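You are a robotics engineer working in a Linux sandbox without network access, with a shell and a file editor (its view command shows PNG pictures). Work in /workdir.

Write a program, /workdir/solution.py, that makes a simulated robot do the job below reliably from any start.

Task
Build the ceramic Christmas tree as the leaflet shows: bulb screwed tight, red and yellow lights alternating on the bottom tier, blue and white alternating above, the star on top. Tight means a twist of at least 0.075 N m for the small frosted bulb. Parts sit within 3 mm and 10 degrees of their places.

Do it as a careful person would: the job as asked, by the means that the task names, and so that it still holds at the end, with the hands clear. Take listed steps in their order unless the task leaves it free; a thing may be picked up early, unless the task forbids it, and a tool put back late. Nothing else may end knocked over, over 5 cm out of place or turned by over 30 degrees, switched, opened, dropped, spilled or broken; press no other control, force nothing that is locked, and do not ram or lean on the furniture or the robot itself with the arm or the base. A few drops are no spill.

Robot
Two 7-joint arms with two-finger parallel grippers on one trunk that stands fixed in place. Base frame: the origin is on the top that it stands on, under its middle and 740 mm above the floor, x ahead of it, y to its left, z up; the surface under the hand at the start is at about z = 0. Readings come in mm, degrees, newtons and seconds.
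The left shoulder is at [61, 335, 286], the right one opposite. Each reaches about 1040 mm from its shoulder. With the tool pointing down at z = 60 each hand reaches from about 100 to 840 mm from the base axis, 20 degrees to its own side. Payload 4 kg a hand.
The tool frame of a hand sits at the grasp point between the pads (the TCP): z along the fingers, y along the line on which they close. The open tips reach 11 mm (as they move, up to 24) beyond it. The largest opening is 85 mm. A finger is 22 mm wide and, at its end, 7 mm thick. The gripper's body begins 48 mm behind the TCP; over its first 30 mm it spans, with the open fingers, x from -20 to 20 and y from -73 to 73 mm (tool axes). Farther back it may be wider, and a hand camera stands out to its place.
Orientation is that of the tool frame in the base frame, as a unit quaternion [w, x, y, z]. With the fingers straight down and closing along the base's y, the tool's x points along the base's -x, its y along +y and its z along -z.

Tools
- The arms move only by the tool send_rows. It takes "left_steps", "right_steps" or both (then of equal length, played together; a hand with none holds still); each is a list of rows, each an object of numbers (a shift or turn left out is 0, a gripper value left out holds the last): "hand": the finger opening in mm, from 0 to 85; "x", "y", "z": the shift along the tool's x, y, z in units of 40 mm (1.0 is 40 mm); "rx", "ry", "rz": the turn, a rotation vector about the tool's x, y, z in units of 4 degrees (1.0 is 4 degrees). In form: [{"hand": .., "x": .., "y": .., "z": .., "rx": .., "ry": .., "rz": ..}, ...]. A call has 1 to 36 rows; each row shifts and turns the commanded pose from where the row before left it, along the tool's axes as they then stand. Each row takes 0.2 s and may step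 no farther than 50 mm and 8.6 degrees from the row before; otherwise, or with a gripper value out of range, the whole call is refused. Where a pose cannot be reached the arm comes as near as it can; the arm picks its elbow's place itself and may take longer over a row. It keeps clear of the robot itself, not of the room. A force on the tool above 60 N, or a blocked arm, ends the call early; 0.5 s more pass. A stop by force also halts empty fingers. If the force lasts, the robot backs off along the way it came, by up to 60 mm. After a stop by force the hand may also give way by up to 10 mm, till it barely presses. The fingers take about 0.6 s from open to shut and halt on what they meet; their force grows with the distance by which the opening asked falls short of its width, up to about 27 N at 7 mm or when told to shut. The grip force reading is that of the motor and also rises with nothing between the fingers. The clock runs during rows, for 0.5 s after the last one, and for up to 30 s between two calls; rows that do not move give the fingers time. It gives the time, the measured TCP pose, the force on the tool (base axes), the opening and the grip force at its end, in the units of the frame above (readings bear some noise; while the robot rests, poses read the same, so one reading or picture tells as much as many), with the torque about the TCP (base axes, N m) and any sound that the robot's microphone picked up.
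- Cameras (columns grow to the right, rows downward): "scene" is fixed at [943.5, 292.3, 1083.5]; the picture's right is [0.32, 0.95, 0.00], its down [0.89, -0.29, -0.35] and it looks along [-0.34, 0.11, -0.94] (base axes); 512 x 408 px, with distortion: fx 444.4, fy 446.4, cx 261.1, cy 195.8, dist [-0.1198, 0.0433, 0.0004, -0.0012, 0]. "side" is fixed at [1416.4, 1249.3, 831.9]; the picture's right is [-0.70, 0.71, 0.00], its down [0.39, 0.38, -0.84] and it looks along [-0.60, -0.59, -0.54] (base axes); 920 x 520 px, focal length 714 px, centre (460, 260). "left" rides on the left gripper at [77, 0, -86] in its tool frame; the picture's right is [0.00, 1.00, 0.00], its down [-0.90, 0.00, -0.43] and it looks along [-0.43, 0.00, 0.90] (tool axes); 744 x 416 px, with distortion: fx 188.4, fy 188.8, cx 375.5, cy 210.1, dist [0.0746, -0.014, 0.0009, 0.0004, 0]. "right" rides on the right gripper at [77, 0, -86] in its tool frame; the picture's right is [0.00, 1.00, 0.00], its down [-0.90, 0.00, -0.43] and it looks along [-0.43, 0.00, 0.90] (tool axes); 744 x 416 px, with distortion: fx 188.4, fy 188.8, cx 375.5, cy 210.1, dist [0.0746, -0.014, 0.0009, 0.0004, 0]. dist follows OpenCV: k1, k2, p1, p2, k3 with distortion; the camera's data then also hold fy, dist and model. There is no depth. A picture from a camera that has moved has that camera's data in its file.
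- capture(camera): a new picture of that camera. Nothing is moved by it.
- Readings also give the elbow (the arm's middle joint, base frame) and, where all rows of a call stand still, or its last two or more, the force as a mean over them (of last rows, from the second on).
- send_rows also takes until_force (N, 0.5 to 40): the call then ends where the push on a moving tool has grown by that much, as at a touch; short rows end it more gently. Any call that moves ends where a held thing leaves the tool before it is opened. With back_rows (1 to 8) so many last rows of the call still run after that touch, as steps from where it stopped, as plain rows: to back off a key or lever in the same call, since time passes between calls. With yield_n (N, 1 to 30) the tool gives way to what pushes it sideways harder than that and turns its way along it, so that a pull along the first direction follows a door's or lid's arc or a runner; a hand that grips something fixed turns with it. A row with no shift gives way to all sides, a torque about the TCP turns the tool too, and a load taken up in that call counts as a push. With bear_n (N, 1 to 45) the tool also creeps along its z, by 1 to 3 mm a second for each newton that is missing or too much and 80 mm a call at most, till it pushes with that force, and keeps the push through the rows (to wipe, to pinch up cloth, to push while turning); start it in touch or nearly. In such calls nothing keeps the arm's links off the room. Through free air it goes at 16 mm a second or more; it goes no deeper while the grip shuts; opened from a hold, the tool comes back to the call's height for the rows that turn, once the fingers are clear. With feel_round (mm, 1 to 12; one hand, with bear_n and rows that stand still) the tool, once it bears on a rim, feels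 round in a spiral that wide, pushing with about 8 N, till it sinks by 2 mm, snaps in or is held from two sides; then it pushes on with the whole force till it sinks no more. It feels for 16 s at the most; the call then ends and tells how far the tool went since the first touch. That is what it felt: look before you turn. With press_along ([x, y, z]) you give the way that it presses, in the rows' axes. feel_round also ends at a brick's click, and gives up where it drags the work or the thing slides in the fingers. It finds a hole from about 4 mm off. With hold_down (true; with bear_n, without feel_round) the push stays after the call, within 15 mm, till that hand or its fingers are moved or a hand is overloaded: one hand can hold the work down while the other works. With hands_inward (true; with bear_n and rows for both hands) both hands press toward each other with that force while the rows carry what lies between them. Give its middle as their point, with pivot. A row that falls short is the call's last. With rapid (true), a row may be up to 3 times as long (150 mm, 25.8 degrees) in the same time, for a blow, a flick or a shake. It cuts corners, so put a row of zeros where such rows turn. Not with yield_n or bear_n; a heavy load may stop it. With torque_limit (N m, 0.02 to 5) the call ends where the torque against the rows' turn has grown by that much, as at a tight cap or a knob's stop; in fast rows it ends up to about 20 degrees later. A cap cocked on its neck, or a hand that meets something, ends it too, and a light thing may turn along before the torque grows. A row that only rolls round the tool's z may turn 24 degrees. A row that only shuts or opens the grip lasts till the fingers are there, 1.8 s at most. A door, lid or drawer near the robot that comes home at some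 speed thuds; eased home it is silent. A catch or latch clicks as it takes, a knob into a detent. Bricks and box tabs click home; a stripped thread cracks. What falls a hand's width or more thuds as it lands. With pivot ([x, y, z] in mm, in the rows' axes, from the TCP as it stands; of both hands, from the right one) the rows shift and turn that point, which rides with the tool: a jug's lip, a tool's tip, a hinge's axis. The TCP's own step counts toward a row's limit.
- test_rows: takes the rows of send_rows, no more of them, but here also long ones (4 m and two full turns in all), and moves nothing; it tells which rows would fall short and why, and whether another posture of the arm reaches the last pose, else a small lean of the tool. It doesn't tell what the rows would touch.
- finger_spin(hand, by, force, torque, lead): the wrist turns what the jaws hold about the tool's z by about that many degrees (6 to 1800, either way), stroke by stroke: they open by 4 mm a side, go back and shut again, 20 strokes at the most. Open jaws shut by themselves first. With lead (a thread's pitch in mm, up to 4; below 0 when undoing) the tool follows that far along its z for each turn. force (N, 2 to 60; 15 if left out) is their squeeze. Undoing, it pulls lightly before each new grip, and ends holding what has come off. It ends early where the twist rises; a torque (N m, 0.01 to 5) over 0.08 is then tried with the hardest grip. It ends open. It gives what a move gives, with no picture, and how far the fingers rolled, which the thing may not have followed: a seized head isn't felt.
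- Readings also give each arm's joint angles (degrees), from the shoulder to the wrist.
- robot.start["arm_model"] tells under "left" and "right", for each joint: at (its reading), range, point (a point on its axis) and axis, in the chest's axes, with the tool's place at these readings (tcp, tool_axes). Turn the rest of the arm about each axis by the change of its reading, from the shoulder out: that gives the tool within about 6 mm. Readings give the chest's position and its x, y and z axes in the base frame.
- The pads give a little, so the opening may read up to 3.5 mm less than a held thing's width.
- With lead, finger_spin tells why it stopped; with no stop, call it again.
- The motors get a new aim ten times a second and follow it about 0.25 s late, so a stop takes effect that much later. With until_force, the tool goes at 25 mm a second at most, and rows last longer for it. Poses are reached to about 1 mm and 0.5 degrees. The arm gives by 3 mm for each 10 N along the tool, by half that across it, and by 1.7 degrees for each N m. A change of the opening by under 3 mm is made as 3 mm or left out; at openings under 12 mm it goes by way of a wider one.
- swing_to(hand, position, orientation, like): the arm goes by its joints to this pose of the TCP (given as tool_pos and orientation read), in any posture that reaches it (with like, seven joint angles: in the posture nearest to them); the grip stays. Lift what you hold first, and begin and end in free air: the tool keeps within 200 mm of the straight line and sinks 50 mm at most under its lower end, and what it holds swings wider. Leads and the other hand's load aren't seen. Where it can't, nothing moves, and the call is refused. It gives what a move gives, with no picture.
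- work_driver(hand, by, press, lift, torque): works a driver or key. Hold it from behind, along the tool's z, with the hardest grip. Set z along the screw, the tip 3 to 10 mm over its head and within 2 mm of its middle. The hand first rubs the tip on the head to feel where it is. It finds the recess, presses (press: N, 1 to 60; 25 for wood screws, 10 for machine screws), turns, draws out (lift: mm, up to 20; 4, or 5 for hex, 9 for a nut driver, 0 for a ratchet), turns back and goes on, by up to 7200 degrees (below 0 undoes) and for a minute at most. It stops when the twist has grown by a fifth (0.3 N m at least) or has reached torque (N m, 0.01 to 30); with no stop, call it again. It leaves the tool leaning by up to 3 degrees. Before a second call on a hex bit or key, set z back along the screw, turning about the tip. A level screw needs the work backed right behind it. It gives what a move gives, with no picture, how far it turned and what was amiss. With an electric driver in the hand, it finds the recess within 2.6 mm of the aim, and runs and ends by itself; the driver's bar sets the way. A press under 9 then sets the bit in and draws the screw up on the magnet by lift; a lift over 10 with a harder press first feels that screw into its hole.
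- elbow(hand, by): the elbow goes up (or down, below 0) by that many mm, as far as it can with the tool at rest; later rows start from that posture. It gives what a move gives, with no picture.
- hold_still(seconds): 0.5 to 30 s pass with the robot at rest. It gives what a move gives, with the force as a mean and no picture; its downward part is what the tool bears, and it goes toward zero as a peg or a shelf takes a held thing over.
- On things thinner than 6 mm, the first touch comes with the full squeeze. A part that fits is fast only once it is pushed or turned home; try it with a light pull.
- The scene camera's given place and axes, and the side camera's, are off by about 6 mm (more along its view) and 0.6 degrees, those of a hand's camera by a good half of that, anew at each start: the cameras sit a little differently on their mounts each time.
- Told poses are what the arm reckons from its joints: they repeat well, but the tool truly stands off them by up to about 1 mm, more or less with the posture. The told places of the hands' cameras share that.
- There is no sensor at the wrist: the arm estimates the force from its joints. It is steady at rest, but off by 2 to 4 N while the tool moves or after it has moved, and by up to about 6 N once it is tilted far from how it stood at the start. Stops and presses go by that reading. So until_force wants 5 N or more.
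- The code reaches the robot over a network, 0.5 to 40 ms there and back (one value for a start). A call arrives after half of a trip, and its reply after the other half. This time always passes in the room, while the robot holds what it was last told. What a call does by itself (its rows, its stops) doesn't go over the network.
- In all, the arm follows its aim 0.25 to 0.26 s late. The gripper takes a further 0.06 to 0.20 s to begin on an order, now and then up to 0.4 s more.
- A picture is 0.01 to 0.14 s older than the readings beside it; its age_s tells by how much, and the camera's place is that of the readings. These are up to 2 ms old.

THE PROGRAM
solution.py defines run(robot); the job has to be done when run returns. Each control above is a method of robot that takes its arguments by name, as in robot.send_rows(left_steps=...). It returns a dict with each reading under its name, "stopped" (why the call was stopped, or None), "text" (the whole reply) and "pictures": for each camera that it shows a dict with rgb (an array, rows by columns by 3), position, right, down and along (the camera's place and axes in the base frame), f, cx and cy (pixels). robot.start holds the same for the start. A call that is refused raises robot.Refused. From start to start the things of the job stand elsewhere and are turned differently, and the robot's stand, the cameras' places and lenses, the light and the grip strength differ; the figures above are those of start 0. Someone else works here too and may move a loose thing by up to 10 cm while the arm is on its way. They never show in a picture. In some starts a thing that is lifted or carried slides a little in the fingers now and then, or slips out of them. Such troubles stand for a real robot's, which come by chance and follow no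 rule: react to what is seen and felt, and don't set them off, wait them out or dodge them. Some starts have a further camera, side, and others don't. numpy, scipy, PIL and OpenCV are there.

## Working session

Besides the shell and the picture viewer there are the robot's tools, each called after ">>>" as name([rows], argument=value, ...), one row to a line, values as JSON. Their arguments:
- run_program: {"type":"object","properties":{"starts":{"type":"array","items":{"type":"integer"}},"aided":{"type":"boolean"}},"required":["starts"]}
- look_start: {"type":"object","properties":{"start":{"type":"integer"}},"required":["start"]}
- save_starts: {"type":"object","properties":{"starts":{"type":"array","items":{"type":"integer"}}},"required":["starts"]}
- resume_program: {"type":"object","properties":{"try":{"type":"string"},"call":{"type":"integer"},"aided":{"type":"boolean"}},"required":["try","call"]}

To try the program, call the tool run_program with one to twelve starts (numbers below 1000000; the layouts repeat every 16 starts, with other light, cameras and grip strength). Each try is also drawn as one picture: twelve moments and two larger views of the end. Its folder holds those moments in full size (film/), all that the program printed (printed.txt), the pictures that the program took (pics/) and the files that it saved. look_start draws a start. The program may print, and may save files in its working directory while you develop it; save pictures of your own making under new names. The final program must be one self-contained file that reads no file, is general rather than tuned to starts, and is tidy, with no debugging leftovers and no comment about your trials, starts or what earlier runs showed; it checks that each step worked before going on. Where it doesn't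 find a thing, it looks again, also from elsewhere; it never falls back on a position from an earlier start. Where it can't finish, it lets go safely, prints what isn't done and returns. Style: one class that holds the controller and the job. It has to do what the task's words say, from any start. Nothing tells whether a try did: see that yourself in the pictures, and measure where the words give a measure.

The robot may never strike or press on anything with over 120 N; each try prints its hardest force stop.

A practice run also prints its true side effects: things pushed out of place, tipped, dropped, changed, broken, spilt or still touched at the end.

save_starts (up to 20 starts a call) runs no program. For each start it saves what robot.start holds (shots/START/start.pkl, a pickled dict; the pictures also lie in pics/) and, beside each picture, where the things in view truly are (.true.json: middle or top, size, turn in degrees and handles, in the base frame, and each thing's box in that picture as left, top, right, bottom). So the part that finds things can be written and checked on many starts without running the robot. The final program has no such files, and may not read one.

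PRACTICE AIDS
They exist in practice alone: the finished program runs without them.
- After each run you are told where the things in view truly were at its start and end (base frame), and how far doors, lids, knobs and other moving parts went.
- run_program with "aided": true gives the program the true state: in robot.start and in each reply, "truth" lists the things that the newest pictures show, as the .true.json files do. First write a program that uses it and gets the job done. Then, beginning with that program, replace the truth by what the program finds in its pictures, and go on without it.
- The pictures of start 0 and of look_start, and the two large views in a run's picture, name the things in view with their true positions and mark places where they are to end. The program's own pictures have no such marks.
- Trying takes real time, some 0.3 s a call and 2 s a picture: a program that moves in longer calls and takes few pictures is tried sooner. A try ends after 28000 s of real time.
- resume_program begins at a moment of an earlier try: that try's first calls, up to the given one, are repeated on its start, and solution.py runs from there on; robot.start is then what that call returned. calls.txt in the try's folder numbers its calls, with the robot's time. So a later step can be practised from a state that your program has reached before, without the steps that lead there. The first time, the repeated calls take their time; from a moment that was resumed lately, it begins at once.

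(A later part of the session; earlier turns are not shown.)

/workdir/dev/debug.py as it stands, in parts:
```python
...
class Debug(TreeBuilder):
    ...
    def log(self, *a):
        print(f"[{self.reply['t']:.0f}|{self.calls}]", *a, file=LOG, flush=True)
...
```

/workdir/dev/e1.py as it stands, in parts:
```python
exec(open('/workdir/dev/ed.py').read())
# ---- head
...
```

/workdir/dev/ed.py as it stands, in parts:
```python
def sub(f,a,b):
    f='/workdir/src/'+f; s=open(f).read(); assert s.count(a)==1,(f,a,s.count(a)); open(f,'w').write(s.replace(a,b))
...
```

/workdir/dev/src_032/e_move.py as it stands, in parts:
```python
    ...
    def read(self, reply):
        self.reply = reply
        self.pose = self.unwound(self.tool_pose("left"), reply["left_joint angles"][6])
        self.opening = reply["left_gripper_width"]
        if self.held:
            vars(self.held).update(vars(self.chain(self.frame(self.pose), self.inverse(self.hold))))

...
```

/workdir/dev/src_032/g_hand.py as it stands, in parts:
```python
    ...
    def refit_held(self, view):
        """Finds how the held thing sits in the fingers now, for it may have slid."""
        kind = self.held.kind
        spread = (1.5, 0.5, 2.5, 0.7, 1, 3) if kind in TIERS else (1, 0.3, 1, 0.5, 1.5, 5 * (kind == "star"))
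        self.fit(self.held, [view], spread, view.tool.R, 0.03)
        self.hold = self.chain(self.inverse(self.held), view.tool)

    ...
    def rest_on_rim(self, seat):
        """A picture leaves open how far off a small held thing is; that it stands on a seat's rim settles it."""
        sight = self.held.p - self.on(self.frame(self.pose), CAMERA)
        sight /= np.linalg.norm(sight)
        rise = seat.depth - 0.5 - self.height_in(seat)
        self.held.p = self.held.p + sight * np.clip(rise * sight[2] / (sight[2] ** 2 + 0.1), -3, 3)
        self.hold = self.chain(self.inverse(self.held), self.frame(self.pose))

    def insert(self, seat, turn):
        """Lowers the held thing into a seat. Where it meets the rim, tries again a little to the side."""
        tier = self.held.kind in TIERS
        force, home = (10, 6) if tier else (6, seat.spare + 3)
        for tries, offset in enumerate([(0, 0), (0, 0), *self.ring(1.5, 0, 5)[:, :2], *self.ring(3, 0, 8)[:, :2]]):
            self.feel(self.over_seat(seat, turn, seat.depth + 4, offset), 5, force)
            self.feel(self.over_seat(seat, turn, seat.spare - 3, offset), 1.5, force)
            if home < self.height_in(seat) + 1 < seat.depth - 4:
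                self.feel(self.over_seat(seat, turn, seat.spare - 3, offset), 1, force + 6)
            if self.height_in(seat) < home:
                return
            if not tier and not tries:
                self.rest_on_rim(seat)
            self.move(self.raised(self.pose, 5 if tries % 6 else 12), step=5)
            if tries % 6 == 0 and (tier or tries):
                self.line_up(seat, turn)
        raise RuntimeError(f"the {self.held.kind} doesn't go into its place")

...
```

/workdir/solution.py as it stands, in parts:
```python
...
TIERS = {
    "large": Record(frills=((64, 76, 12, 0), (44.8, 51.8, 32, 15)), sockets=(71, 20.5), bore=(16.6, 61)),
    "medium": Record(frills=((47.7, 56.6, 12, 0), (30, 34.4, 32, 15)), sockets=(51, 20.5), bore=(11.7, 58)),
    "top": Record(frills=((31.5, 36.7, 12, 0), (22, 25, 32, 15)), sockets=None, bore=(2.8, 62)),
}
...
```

```bash
cd /workdir && cp dev/sol_032.py solution.py; for s in 118 119; do echo == $s; cut -c1-190 runs/033_start$s/log.txt | tail -32; done
```

```text
== 118
[46|41] CALIB True [4.31, 0.74, -4.09, -0.23, 0.17, 0.19]
[46|41] STOCK 11 missing [] cpu 30 ['large [605.2  81.4   0. ] 0.78', 'medium [618.2 290.2   0. ] 0.79']
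[87|52] CALIB True [3.83, 1.4, -4.03, -0.09, 0.26, 0.19]
[87|52] PICK bulb [699.1 440.   11. ] lying pose [717. 411.  28. -58.   0.  -0.] cost 0.3 open 35.6
[92|56]   v15 refit bulb seen 1.00/3.2 d [0.2 0.3 0. ] [ 0.  -0.  -0.1] 
[102|63]   v16 held bulb seen 0.96/1.9 d [-0.6 -0.2 -0.3] [ 0.   0.5 -0. ]  w 21.7
[102|63]   insert None [ 700.  451.   29. -120.    0.    1.] j [-11.  61.  -0.  55.   0.  64. -49.]
[105|65]     poke at [ 0.6  0.  -0.1] False
[108|68]   v17 refit bulb seen 1.00/3.0 d [ 3.  -1.2  0. ] [ 0.  -0.   1.3] 
[108|68] PICK bulb [720.  478.3  11. ] lying pose [ 698.  439.   26. -119.   -0.  -50.] cost 0.1 open 35.6
[116|74]   v18 refit bulb seen 0.99/3.2 d [-0.   0.4  0. ] [ 0.  -0.   0.2] 
[134|87]   v19 held bulb seen 0.94/1.8 d [-1.  -0.2 -0.1] [ 0.5 -0.1  0. ]  w 21.3
[134|87]   v19 refit base seen 0.94/3.0 d [ 0.1 -0.3  0. ] [0. 0. 0.] err [-0.6 -1.3  0. ] truetilt 0
[135|88]   insert base [ 551.  468.   85. -104.    0.   40.] j [-33.  60.  -4.  61. -24.  90. -39.]
[139|90]     poke at [-0.3  0.4 -1.2] False
[141|93]   v20 confirm bulb seen 0.77/1.7 d [-0.3  0.5  0. ] 
[141|93] END cpu 38
== 119
[49|42] CALIB True [4.81, -5.36, -4.44, -0.45, -0.07, 0.09]
[49|42] STOCK 11 missing [] cpu 32 ['large [608.   89.4   0. ] 0.84', 'medium [630.3 285.2   0. ] 0.84']
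[89|53] CALIB True [4.87, -5.72, -4.3, -0.52, -0.09, 0.09]
[89|53] PICK bulb [508.8 819.5  11. ] lying pose [ 541.  831.   28. -161.    0.   -0.] cost 3.0 open 35.6
[96|56]   v15 refit bulb seen 1.00/3.3 d [-0.5 -0.   0. ] [-0.   0.  -0.4] 
[114|69]   v16 held bulb seen 0.95/2.1 d [0.  0.2 2.2] [ 0.   1.8 -0. ]  w 21.4
[114|69]   insert None [700. 450.  28.  90.  -0.   2.] j [-17.  63. -17.  54.  17.  65.  92.]
[117|71]     poke at [ 0.3 -0.3 -0.6] False
[120|74]   v17 refit bulb seen 0.99/3.2 d [-1.7 -0.8  0. ] [ 0.   0.  -2.1] 
[120|74] PICK bulb [698.3 483.2  11. ] lying pose [697. 438.  26. -92.   0. -50.] cost 0.9 open 35.6
[136|84]   v18 refit bulb seen 0.99/3.3 d [ 0.1 -0.1  0. ] [-0.   0.   0.2] 
[149|95]   v19 held bulb seen 0.93/1.7 d [-1.   0.1  0.3] [ 0.  -0.6  0. ]  w 21.1
[149|95]   v19 refit base seen 0.96/3.1 d [ 0.  -0.3 -0.2] [0. 0. 0.] err [ 0.3 -1.2 -0.2] truetilt 0
[151|96]   insert base [487. 433.  84. -90.   0.  40.] j [-53.  52. -31.  90. -12.  64. -55.]
[154|98]     poke at [0.3 0.4 2.9] True
[156|101]   v20 confirm bulb seen 0.61/1.7 d [0.2 0.8 0. ] 
[156|101] END cpu 42
```

```bash
cd /workdir && python3 - <<'EOF'
import glob,re
for f in sorted(glob.glob('runs/0[23]*_start*/log.txt'))[-75:]:
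    L=open(f).read().split('\n')
    for i,l in enumerate(L):
        if 'insert base' in l and any('held bulb' in x for x in L[max(0,i-3):i]):
            tilt=re.findall(r'-?\d+\.',l.split('insert base')[1].split(']')[0])[-1]
            out=[]
            for x in L[i+1:]:
                if 'poke at' in x: 
                    v=x.split('poke at')[1]; out.append(v.split(']')[0].split()[-1]+('T' if 'True' in v else 'f'))
                elif 'confirm' in x or 'TROUBLE' in x: break
            held=[x for x in L[max(0,i-3):i] if 'held bulb' in x][-1].split(' d ')[1].split(']')[0]
            print(f[5:-8],tilt,held+']',' '.join(out))
            break
EOF
```

```text
021_start20 39. [-0.9 -0.2  0.4] -2.3f
021_start23 39. [-1.1 -0.2  0.2] -1.9f
021_start24 40. [-0.3 -0.1  0.4] -2.3f
021_start32 40. [-0.7  0.4  0.2] 4.T 6.9T 6.7T 5.3T 4.5T 6.7T 7.1T 6.1T 4.8T -1.1T
021_start33 39. [-0.7  0.3  0.3] -1.9f
021_start34 40. [-0.7 -0.2 -0.3] -1.2f
021_start35 39. [-1.1  0.3  0.6] -1.8T
021_start37 39. [-0.8  0.1  1. ] -2.5f
021_start38 40. [ 0.2  0.4 -0.2] -0.9f
021_start41 39. [-0.7 -0.2  0.9] -2.1f
021_start43 40. [-1.1 -0.2  0.4] -1.2f
022_start44 50. [-0.  -0.1  0.4] -2.8f
022_start45 50. [0.2 0.1 0.6] 2.T
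022_start46 39. [-0.6 -0.   0.8] -1.7f
022_start47 40. [-0.8  0.1 -0.4] -0.4f
022_start48 40. [-0.5  0.1  0.7] -2.4f
022_start49 40. [-1.2  0.2 -0.1] -2.1f
022_start50 39. [-0.9  0.1  0.5] -2.1f
022_start51 39. [-1.1  0.3  1.1] -1.9f
023_start52 39. [-0.4  0.1  0.7] -2.1f
023_start53 39. [-0.8  0.2  0.7] -2.6f
023_start54 40. [-0.4 -0.3  0.6] -2.f
023_start55 39. [-0.5 -0.   0.3] -2.5f
023_start56 40. [-0.6  0.1  0.7] -1.7f
023_start57 39. [-1.2  0.2  0.3] -1.8f
023_start58 39. [-2.9 -0.1 -1.2] -2.4f
023_start59 39. [-1.7  0.1  0. ] -1.f
023_start61 39. [-0.7  0.1  0.4] 4.5T 3.9T 6.T 2.9T
024_start62 40. [-1.5 -0.1 -0.8] -1.6T
024_start63 39. [-0.5  0.   0.7] -1.8f
024_start64 40. [-0.5 -0.   0.8] -2.2f
024_start65 40. [-0.5  0.1  0.2] -1.8f
024_start66 40. [-0.6  0.3 -0.3] -1.1f
024_start67 39. [-1.2 -0.   0.6] -1.6f
024_start68 40. [-0.7  0.1  0.6] -1.4f
024_start69 40. [-0.5  0.1  0.3] -1.3f
024_start70 40. [-0.2 -0.  -0.6] -1.3f
024_start71 39. [-0.7 -0.1  0.7] -1.8f
024_start72 39. [-0.6  0.2 -0.5] -1.8f
024_start73 39. [-2.3  0.1 -0.9] -2.6f
026_start109 50. [-0.9 -0.1  0.1] -2.1f
026_start110 40. [-0.6 -0.  -0.7] -1.6f
026_start20 40. [-1.  -0.3  0.2] -2.2f
026_start26 40. [-0.6 -0.1 -0.1] -2.f
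026_start49 40. [-1.2 -0.2 -0.3] -1.8f
026_start58 39. [-0.4  0.   0.1] 3.8T 3.9T 4.8T 3.8T 3.5T 4.7T 4.4T 6.T 4.5T -1.2f
026_start65 39. [-0.8 -0.1  0.5] -1.6f
026_start71 40. [-0.3 -0.   0.6] -1.6f
030_start109 50. [-0.6  0.  -0.3] -2.f
030_start74 40. [-0.5  0.1  0.1] -1.4f
030_start75 39. [-0.7 -0.1  0.2] -1.6T
030_start76 50. [-0.7 -0.3  0.1] -1.8f
030_start77 50. [-0.7 -0.1  0. ] -1.9f
030_start78 39. [-0.8 -0.   0.6] -1.5f
030_start79 39. [-1.5  0.2  0.1] -2.1f
030_start80 40. [-0.2 -0.2  0.8] -2.5f
030_start81 39. [-0.5  0.   0.8] 2.T
030_start82 40. [-0.9  0.  -0.1] -1.5f
030_start83 40. [-1.5 -0.1  1.1] -2.2f
030_start84 39. [-0.3  0.1  0.8] -2.f
031_start76 50. [-0.4 -0.3  0.1] -2.f
031_start78 39. [-1.1 -0.2  0.9] -1.7f
031_start83 39. [-1.  -0.2  1.3] -2.1f
031_start85 39. [-1.2  0.1  0.9] -2.4f
031_start86 40. [-0.6 -0.2 -0.7] -1.5f
031_start87 39. [-1.6 -0.   0.2] -1.7f
031_start88 39. [-1.2 -0.1 -0. ] -2.4f
031_start89 39. [-0.9 -0.   0.4] -1.7f
031_start90 39. [-0.8  0.2  0.3] 2.4T
031_start91 39. [-1.6 -0.3  0.1] -1.9f
031_start92 50. [-0.5 -0.  -0.1] -2.3f
031_start93 50. [-0.6 -0.1 -1.2] -1.7f
033_start118 40. [-1.  -0.2 -0.1] -1.2f
033_start119 40. [-1.   0.1  0.3] 2.9T
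```

```bash
cd /workdir && python3 - <<'EOF'
import glob,re,numpy as np
rows=[]
num=lambda s:[float(x) for x in re.findall(r'-?\d+\.\d*',s)]
for f in sorted(glob.glob('runs/0[23]*_start*/log.txt'))[-75:]:
    L=open(f).read().split('\n')
    for i,l in enumerate(L):
        if 'insert base' in l and any('held bulb' in x for x in L[max(0,i-3):i]):
            pose=num(l.split('insert base')[1].split(']')[0]); yaw=np.radians(pose[3])
            b=[x for x in L[max(0,i-3):i] if 'refit base' in x]
            if not b or 'err' not in b[-1]: break
            e=np.array(num(b[-1].split('err')[1].split(']')[0])); d=np.array(num(b[-1].split(' d ')[1].split(']')[0]))
            c,s=np.cos(yaw),np.sin(yaw)
            first=[x for x in L[i+1:] if 'poke at' in x][0]; pk=num(first.split('poke at')[1].split(']')[0])
            nxt=[x for x in L[i+1:] if 'refit base' in x]
            e2=np.array(num(nxt[0].split('err')[1].split(']')[0])) if nxt and 'err' in nxt[0] else np.full(3,np.nan)
            held=num([x for x in L[max(0,i-3):i] if 'held bulb' in x][-1].split(' d ')[1].split(']')[0])
            rows.append([pose[3],c*e[0]+s*e[1],-s*e[0]+c*e[1],e[2],c*d[0]+s*d[1],c*pk[0]+s*pk[1],-s*pk[0]+c*pk[1],pk[2],held[0],held[2],c*e2[0]+s*e2[1],e[0],e[1]])
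            break
R=np.array(rows); np.set_printoptions(precision=1,suppress=True,linewidth=200)
print('yaw, err fwd, err side, err z, d fwd, poke fwd, poke side, poke z, held x, held z, next err fwd, ex, ey')
print('mean',np.nanmean(R,0)); print('std ',np.nanstd(R,0)); print(R[R[:,7]>0]); print(np.sort(R[:,0]))
EOF
```

```text
yaw, err fwd, err side, err z, d fwd, poke fwd, poke side, poke z, held x, held z, next err fwd, ex, ey
mean [-45.    0.3  -0.   -0.    0.2   0.1   0.   -1.4  -0.8   0.2  -0.   -0.   -0.1]
std  [80.7  0.7  0.6  0.2  0.3  0.6  0.4  1.5  0.5  0.5  0.7  0.7  0.7]
[[-60.    1.    1.6   0.8   0.5  -1.3   0.2   4.   -0.7   0.2   1.1   1.9  -0.1]
 [-75.    1.5   0.5   0.2   0.1  -1.   -0.2   2.    0.2   0.6   1.5   0.9  -1.3]
 [-90.    1.4  -0.1  -0.2   0.7  -0.5   0.7   4.5  -0.7   0.4   1.   -0.1  -1.4]
 [-90.    0.7   0.1  -0.1   0.5  -0.8   0.9   3.8  -0.4   0.1   1.2   0.1  -0.7]
 [-90.    0.    0.8  -0.1   0.3  -0.9   0.    2.   -0.5   0.8  -0.3   0.8  -0. ]
 [-90.    0.3   0.9  -0.1   0.1  -1.1   0.1   2.4  -0.8   0.3   0.1   0.9  -0.3]
 [-90.    1.2   0.3  -0.2   0.3  -0.4   0.3   2.9  -1.    0.3   nan   0.3  -1.2]]
[-120. -120. -120. -120. -105. -105. -105. -105. -105. -105. -104.  -90.  -90.  -90.  -90.  -90.  -90.  -90.  -90.  -90.  -90.  -90.  -90.  -90.  -90.  -90.  -90.  -90.  -90.  -90.  -90.  -90.  -90.
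  -75.  -75.  -75.  -75.  -75.  -75.  -75.  -75.  -75.  -75.  -75.  -75.  -75.  -75.  -75.  -75.  -75.  -60.  -60.  -60.  -60.  -60.  -60.  -60.  -60.  -59.   90.   90.   90.   90.  120.  120.  120.
  120.  120.  120.  120.  120.  120.  120.  120.]
```

```bash
cd /workdir && python3 - <<'EOF'
exec(open('/workdir/dev/ed.py').read())
sub('g_hand.py','''        kind = self.held.kind
        spread = (1.5, 0.5, 2.5, 0.7, 1, 3) if kind in TIERS else (1, 0.3, 1, 0.5, 1.5, 5 * (kind == "star"))
''','''        star = self.held.kind == "star"     # its faces slope, so it may also rock between the pads
        spread = (1.5, 0.5, 2.5, 0.7, 1, 3) if self.held.kind in TIERS else (1, 0.3, 1, 3 if star else 0.5, 1.5, 5 * star)
''')
sub('g_hand.py','''"""A picture leaves open how far off a small held thing is; that it stands on a seat's rim settles it."""''',
'''"""A picture leaves open how far off a held stem is; that its flat end stands on a seat's rim settles it."""''')
sub('g_hand.py','''            if not tier and not tries:
''','''            if self.held.kind in ("peg", "star") and not tries:
''')
EOF
dev/mk.sh final; diff dev/sol_032.py solution.py; awk 'length>128' solution.py | wc -l
```

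```text
1490 solution.py
1181,1182c1181,1182
<         kind = self.held.kind
<         spread = (1.5, 0.5, 2.5, 0.7, 1, 3) if kind in TIERS else (1, 0.3, 1, 0.5, 1.5, 5 * (kind == "star"))
---
>         star = self.held.kind == "star"     # its faces slope, so it may also rock between the pads
>         spread = (1.5, 0.5, 2.5, 0.7, 1, 3) if self.held.kind in TIERS else (1, 0.3, 1, 3 if star else 0.5, 1.5, 5 * star)
1251c1251
<         """A picture leaves open how far off a small held thing is; that it stands on a seat's rim settles it."""
---
>         """A picture leaves open how far off a held stem is; that its flat end stands on a seat's rim settles it."""
1269c1269
<             if not tier and not tries:
---
>             if self.held.kind in ("peg", "star") and not tries:
0
```

>>> run_program(starts=[123,119])

```text
start 123: the program ran to its end; ended at 821 s after 530 calls; force stops 0; side effects: none; picture: runs/034_start123/film.png
truly, at the start (base frame, mm): white tree base middle [494.0, 479.0, 23.0], turned -170.0 degrees; large tree tier middle [585.0, 79.0, 31.0], turned -103.0 degrees; red peg light middle [694.0, 451.0, 18.0], turned -37.0 degrees; yellow peg light middle [627.0, 520.0, 18.0], turned 88.0 degrees; red peg light middle [649.0, 444.0, 18.0], turned -14.0 degrees; yellow peg light middle [401.0, 512.0, 18.0], turned -143.0 degrees; red peg light middle [580.0, 849.0, 18.0], turned 134.0 degrees; yellow peg light middle [640.0, 542.0, 6.0], turned 176.0 degrees; medium tree tier middle [631.0, 298.0, 29.0], turned 78.0 degrees; blue peg light middle [584.0, 701.0, 18.0], turned 125.0 degrees; white peg light middle [563.0, 790.0, 18.0], turned 171.0 degrees; blue peg light middle [695.0, 817.0, 18.0], turned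 -85.0 degrees; white peg light middle [655.0, 408.0, 18.0], turned -5.0 degrees; blue peg light middle [458.0, 588.0, 18.0], turned -141.0 degrees; white peg light middle [532.0, 573.0, 18.0], turned 104.0 degrees; pointed tree top middle [480.0, 245.0, 31.0], turned 1.0 degrees
truly, at the end (base frame, mm): white tree base middle [493.0, 479.0, 23.0], turned -171.0 degrees; large tree tier middle [492.0, 479.0, 63.0], turned -106.0 degrees; red peg light middle [561.0, 496.0, 60.0], turned -96.0 degrees; yellow peg light middle [541.0, 428.0, 60.0], turned 141.0 degrees; red peg light middle [472.0, 410.0, 60.0], turned -2.0 degrees; yellow peg light middle [511.0, 547.0, 60.0], turned -139.0 degrees; red peg light middle [442.0, 530.0, 60.0], turned -118.0 degrees; yellow peg light middle [423.0, 462.0, 60.0], turned 108.0 degrees; medium tree tier middle [493.0, 480.0, 107.0], turned 74.0 degrees; blue peg light middle [458.0, 516.0, 106.0], turned -101.0 degrees; white peg light middle [529.0, 443.0, 106.0], turned 51.0 degrees; blue peg light middle [479.0, 431.0, 106.0], turned 123.0 degrees; white peg light middle [507.0, 528.0, 106.0], turned -51.0 degrees; blue peg light middle [543.0, 492.0, 106.0], turned -104.0 degrees; white peg light middle [444.0, 467.0, 106.0], turned 178.0 degrees; pointed tree top middle [493.0, 480.0, 152.0], turned 14.0 degrees
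The tree is built.

start 119: the program ran to its end; ended at 766 s after 495 calls; force stops 0; side effects: none; picture: runs/034_start119/film.png
truly, at the start (base frame, mm): white tree base middle [487.0, 419.0, 23.0], turned 98.0 degrees; large tree tier middle [607.0, 91.0, 31.0], turned 18.0 degrees; red peg light middle [714.0, 561.0, 6.0], turned 92.0 degrees; yellow peg light middle [539.0, 779.0, 18.0], turned -8.0 degrees; red peg light middle [733.0, 494.0, 18.0], turned 48.0 degrees; yellow peg light middle [639.0, 480.0, 18.0], turned -128.0 degrees; red peg light middle [524.0, 583.0, 18.0], turned -49.0 degrees; yellow peg light middle [568.0, 729.0, 18.0], turned -11.0 degrees; medium tree tier middle [629.0, 286.0, 29.0], turned 86.0 degrees; blue peg light middle [615.0, 816.0, 18.0], turned 21.0 degrees; white peg light middle [441.0, 632.0, 18.0], turned -92.0 degrees; blue peg light middle [498.0, 788.0, 18.0], turned 91.0 degrees; white peg light middle [465.0, 634.0, 18.0], turned -1.0 degrees; blue peg light middle [715.0, 783.0, 18.0], turned 65.0 degrees; white peg light middle [640.0, 534.0, 18.0], turned -90.0 degrees; pointed tree top middle [486.0, 287.0, 31.0], turned -102.0 degrees
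truly, at the end (base frame, mm): white tree base middle [489.0, 421.0, 23.0], turned 95.0 degrees; large tree tier middle [490.0, 421.0, 63.0], turned 45.0 degrees; red peg light middle [558.0, 403.0, 60.0], turned 165.0 degrees; yellow peg light middle [421.0, 439.0, 60.0], turned 67.0 degrees; red peg light middle [470.0, 489.0, 60.0], turned 107.0 degrees; yellow peg light middle [540.0, 471.0, 60.0], turned -128.0 degrees; red peg light middle [439.0, 370.0, 60.0], turned 11.0 degrees; yellow peg light middle [508.0, 352.0, 60.0], turned -115.0 degrees; medium tree tier middle [490.0, 421.0, 107.0], turned 108.0 degrees; blue peg light middle [540.0, 410.0, 106.0], turned -49.0 degrees; white peg light middle [525.0, 459.0, 106.0], turned 14.0 degrees; blue peg light middle [475.0, 469.0, 106.0], turned 125.0 degrees; white peg light middle [440.0, 432.0, 106.0], turned -14.0 degrees; blue peg light middle [456.0, 384.0, 106.0], turned -99.0 degrees; white peg light middle [505.0, 373.0, 106.0], turned -147.0 degrees; pointed tree top middle [491.0, 421.0, 152.0], turned -103.0 degrees
Trouble: the top isn't where it was.
The tree is built.
```

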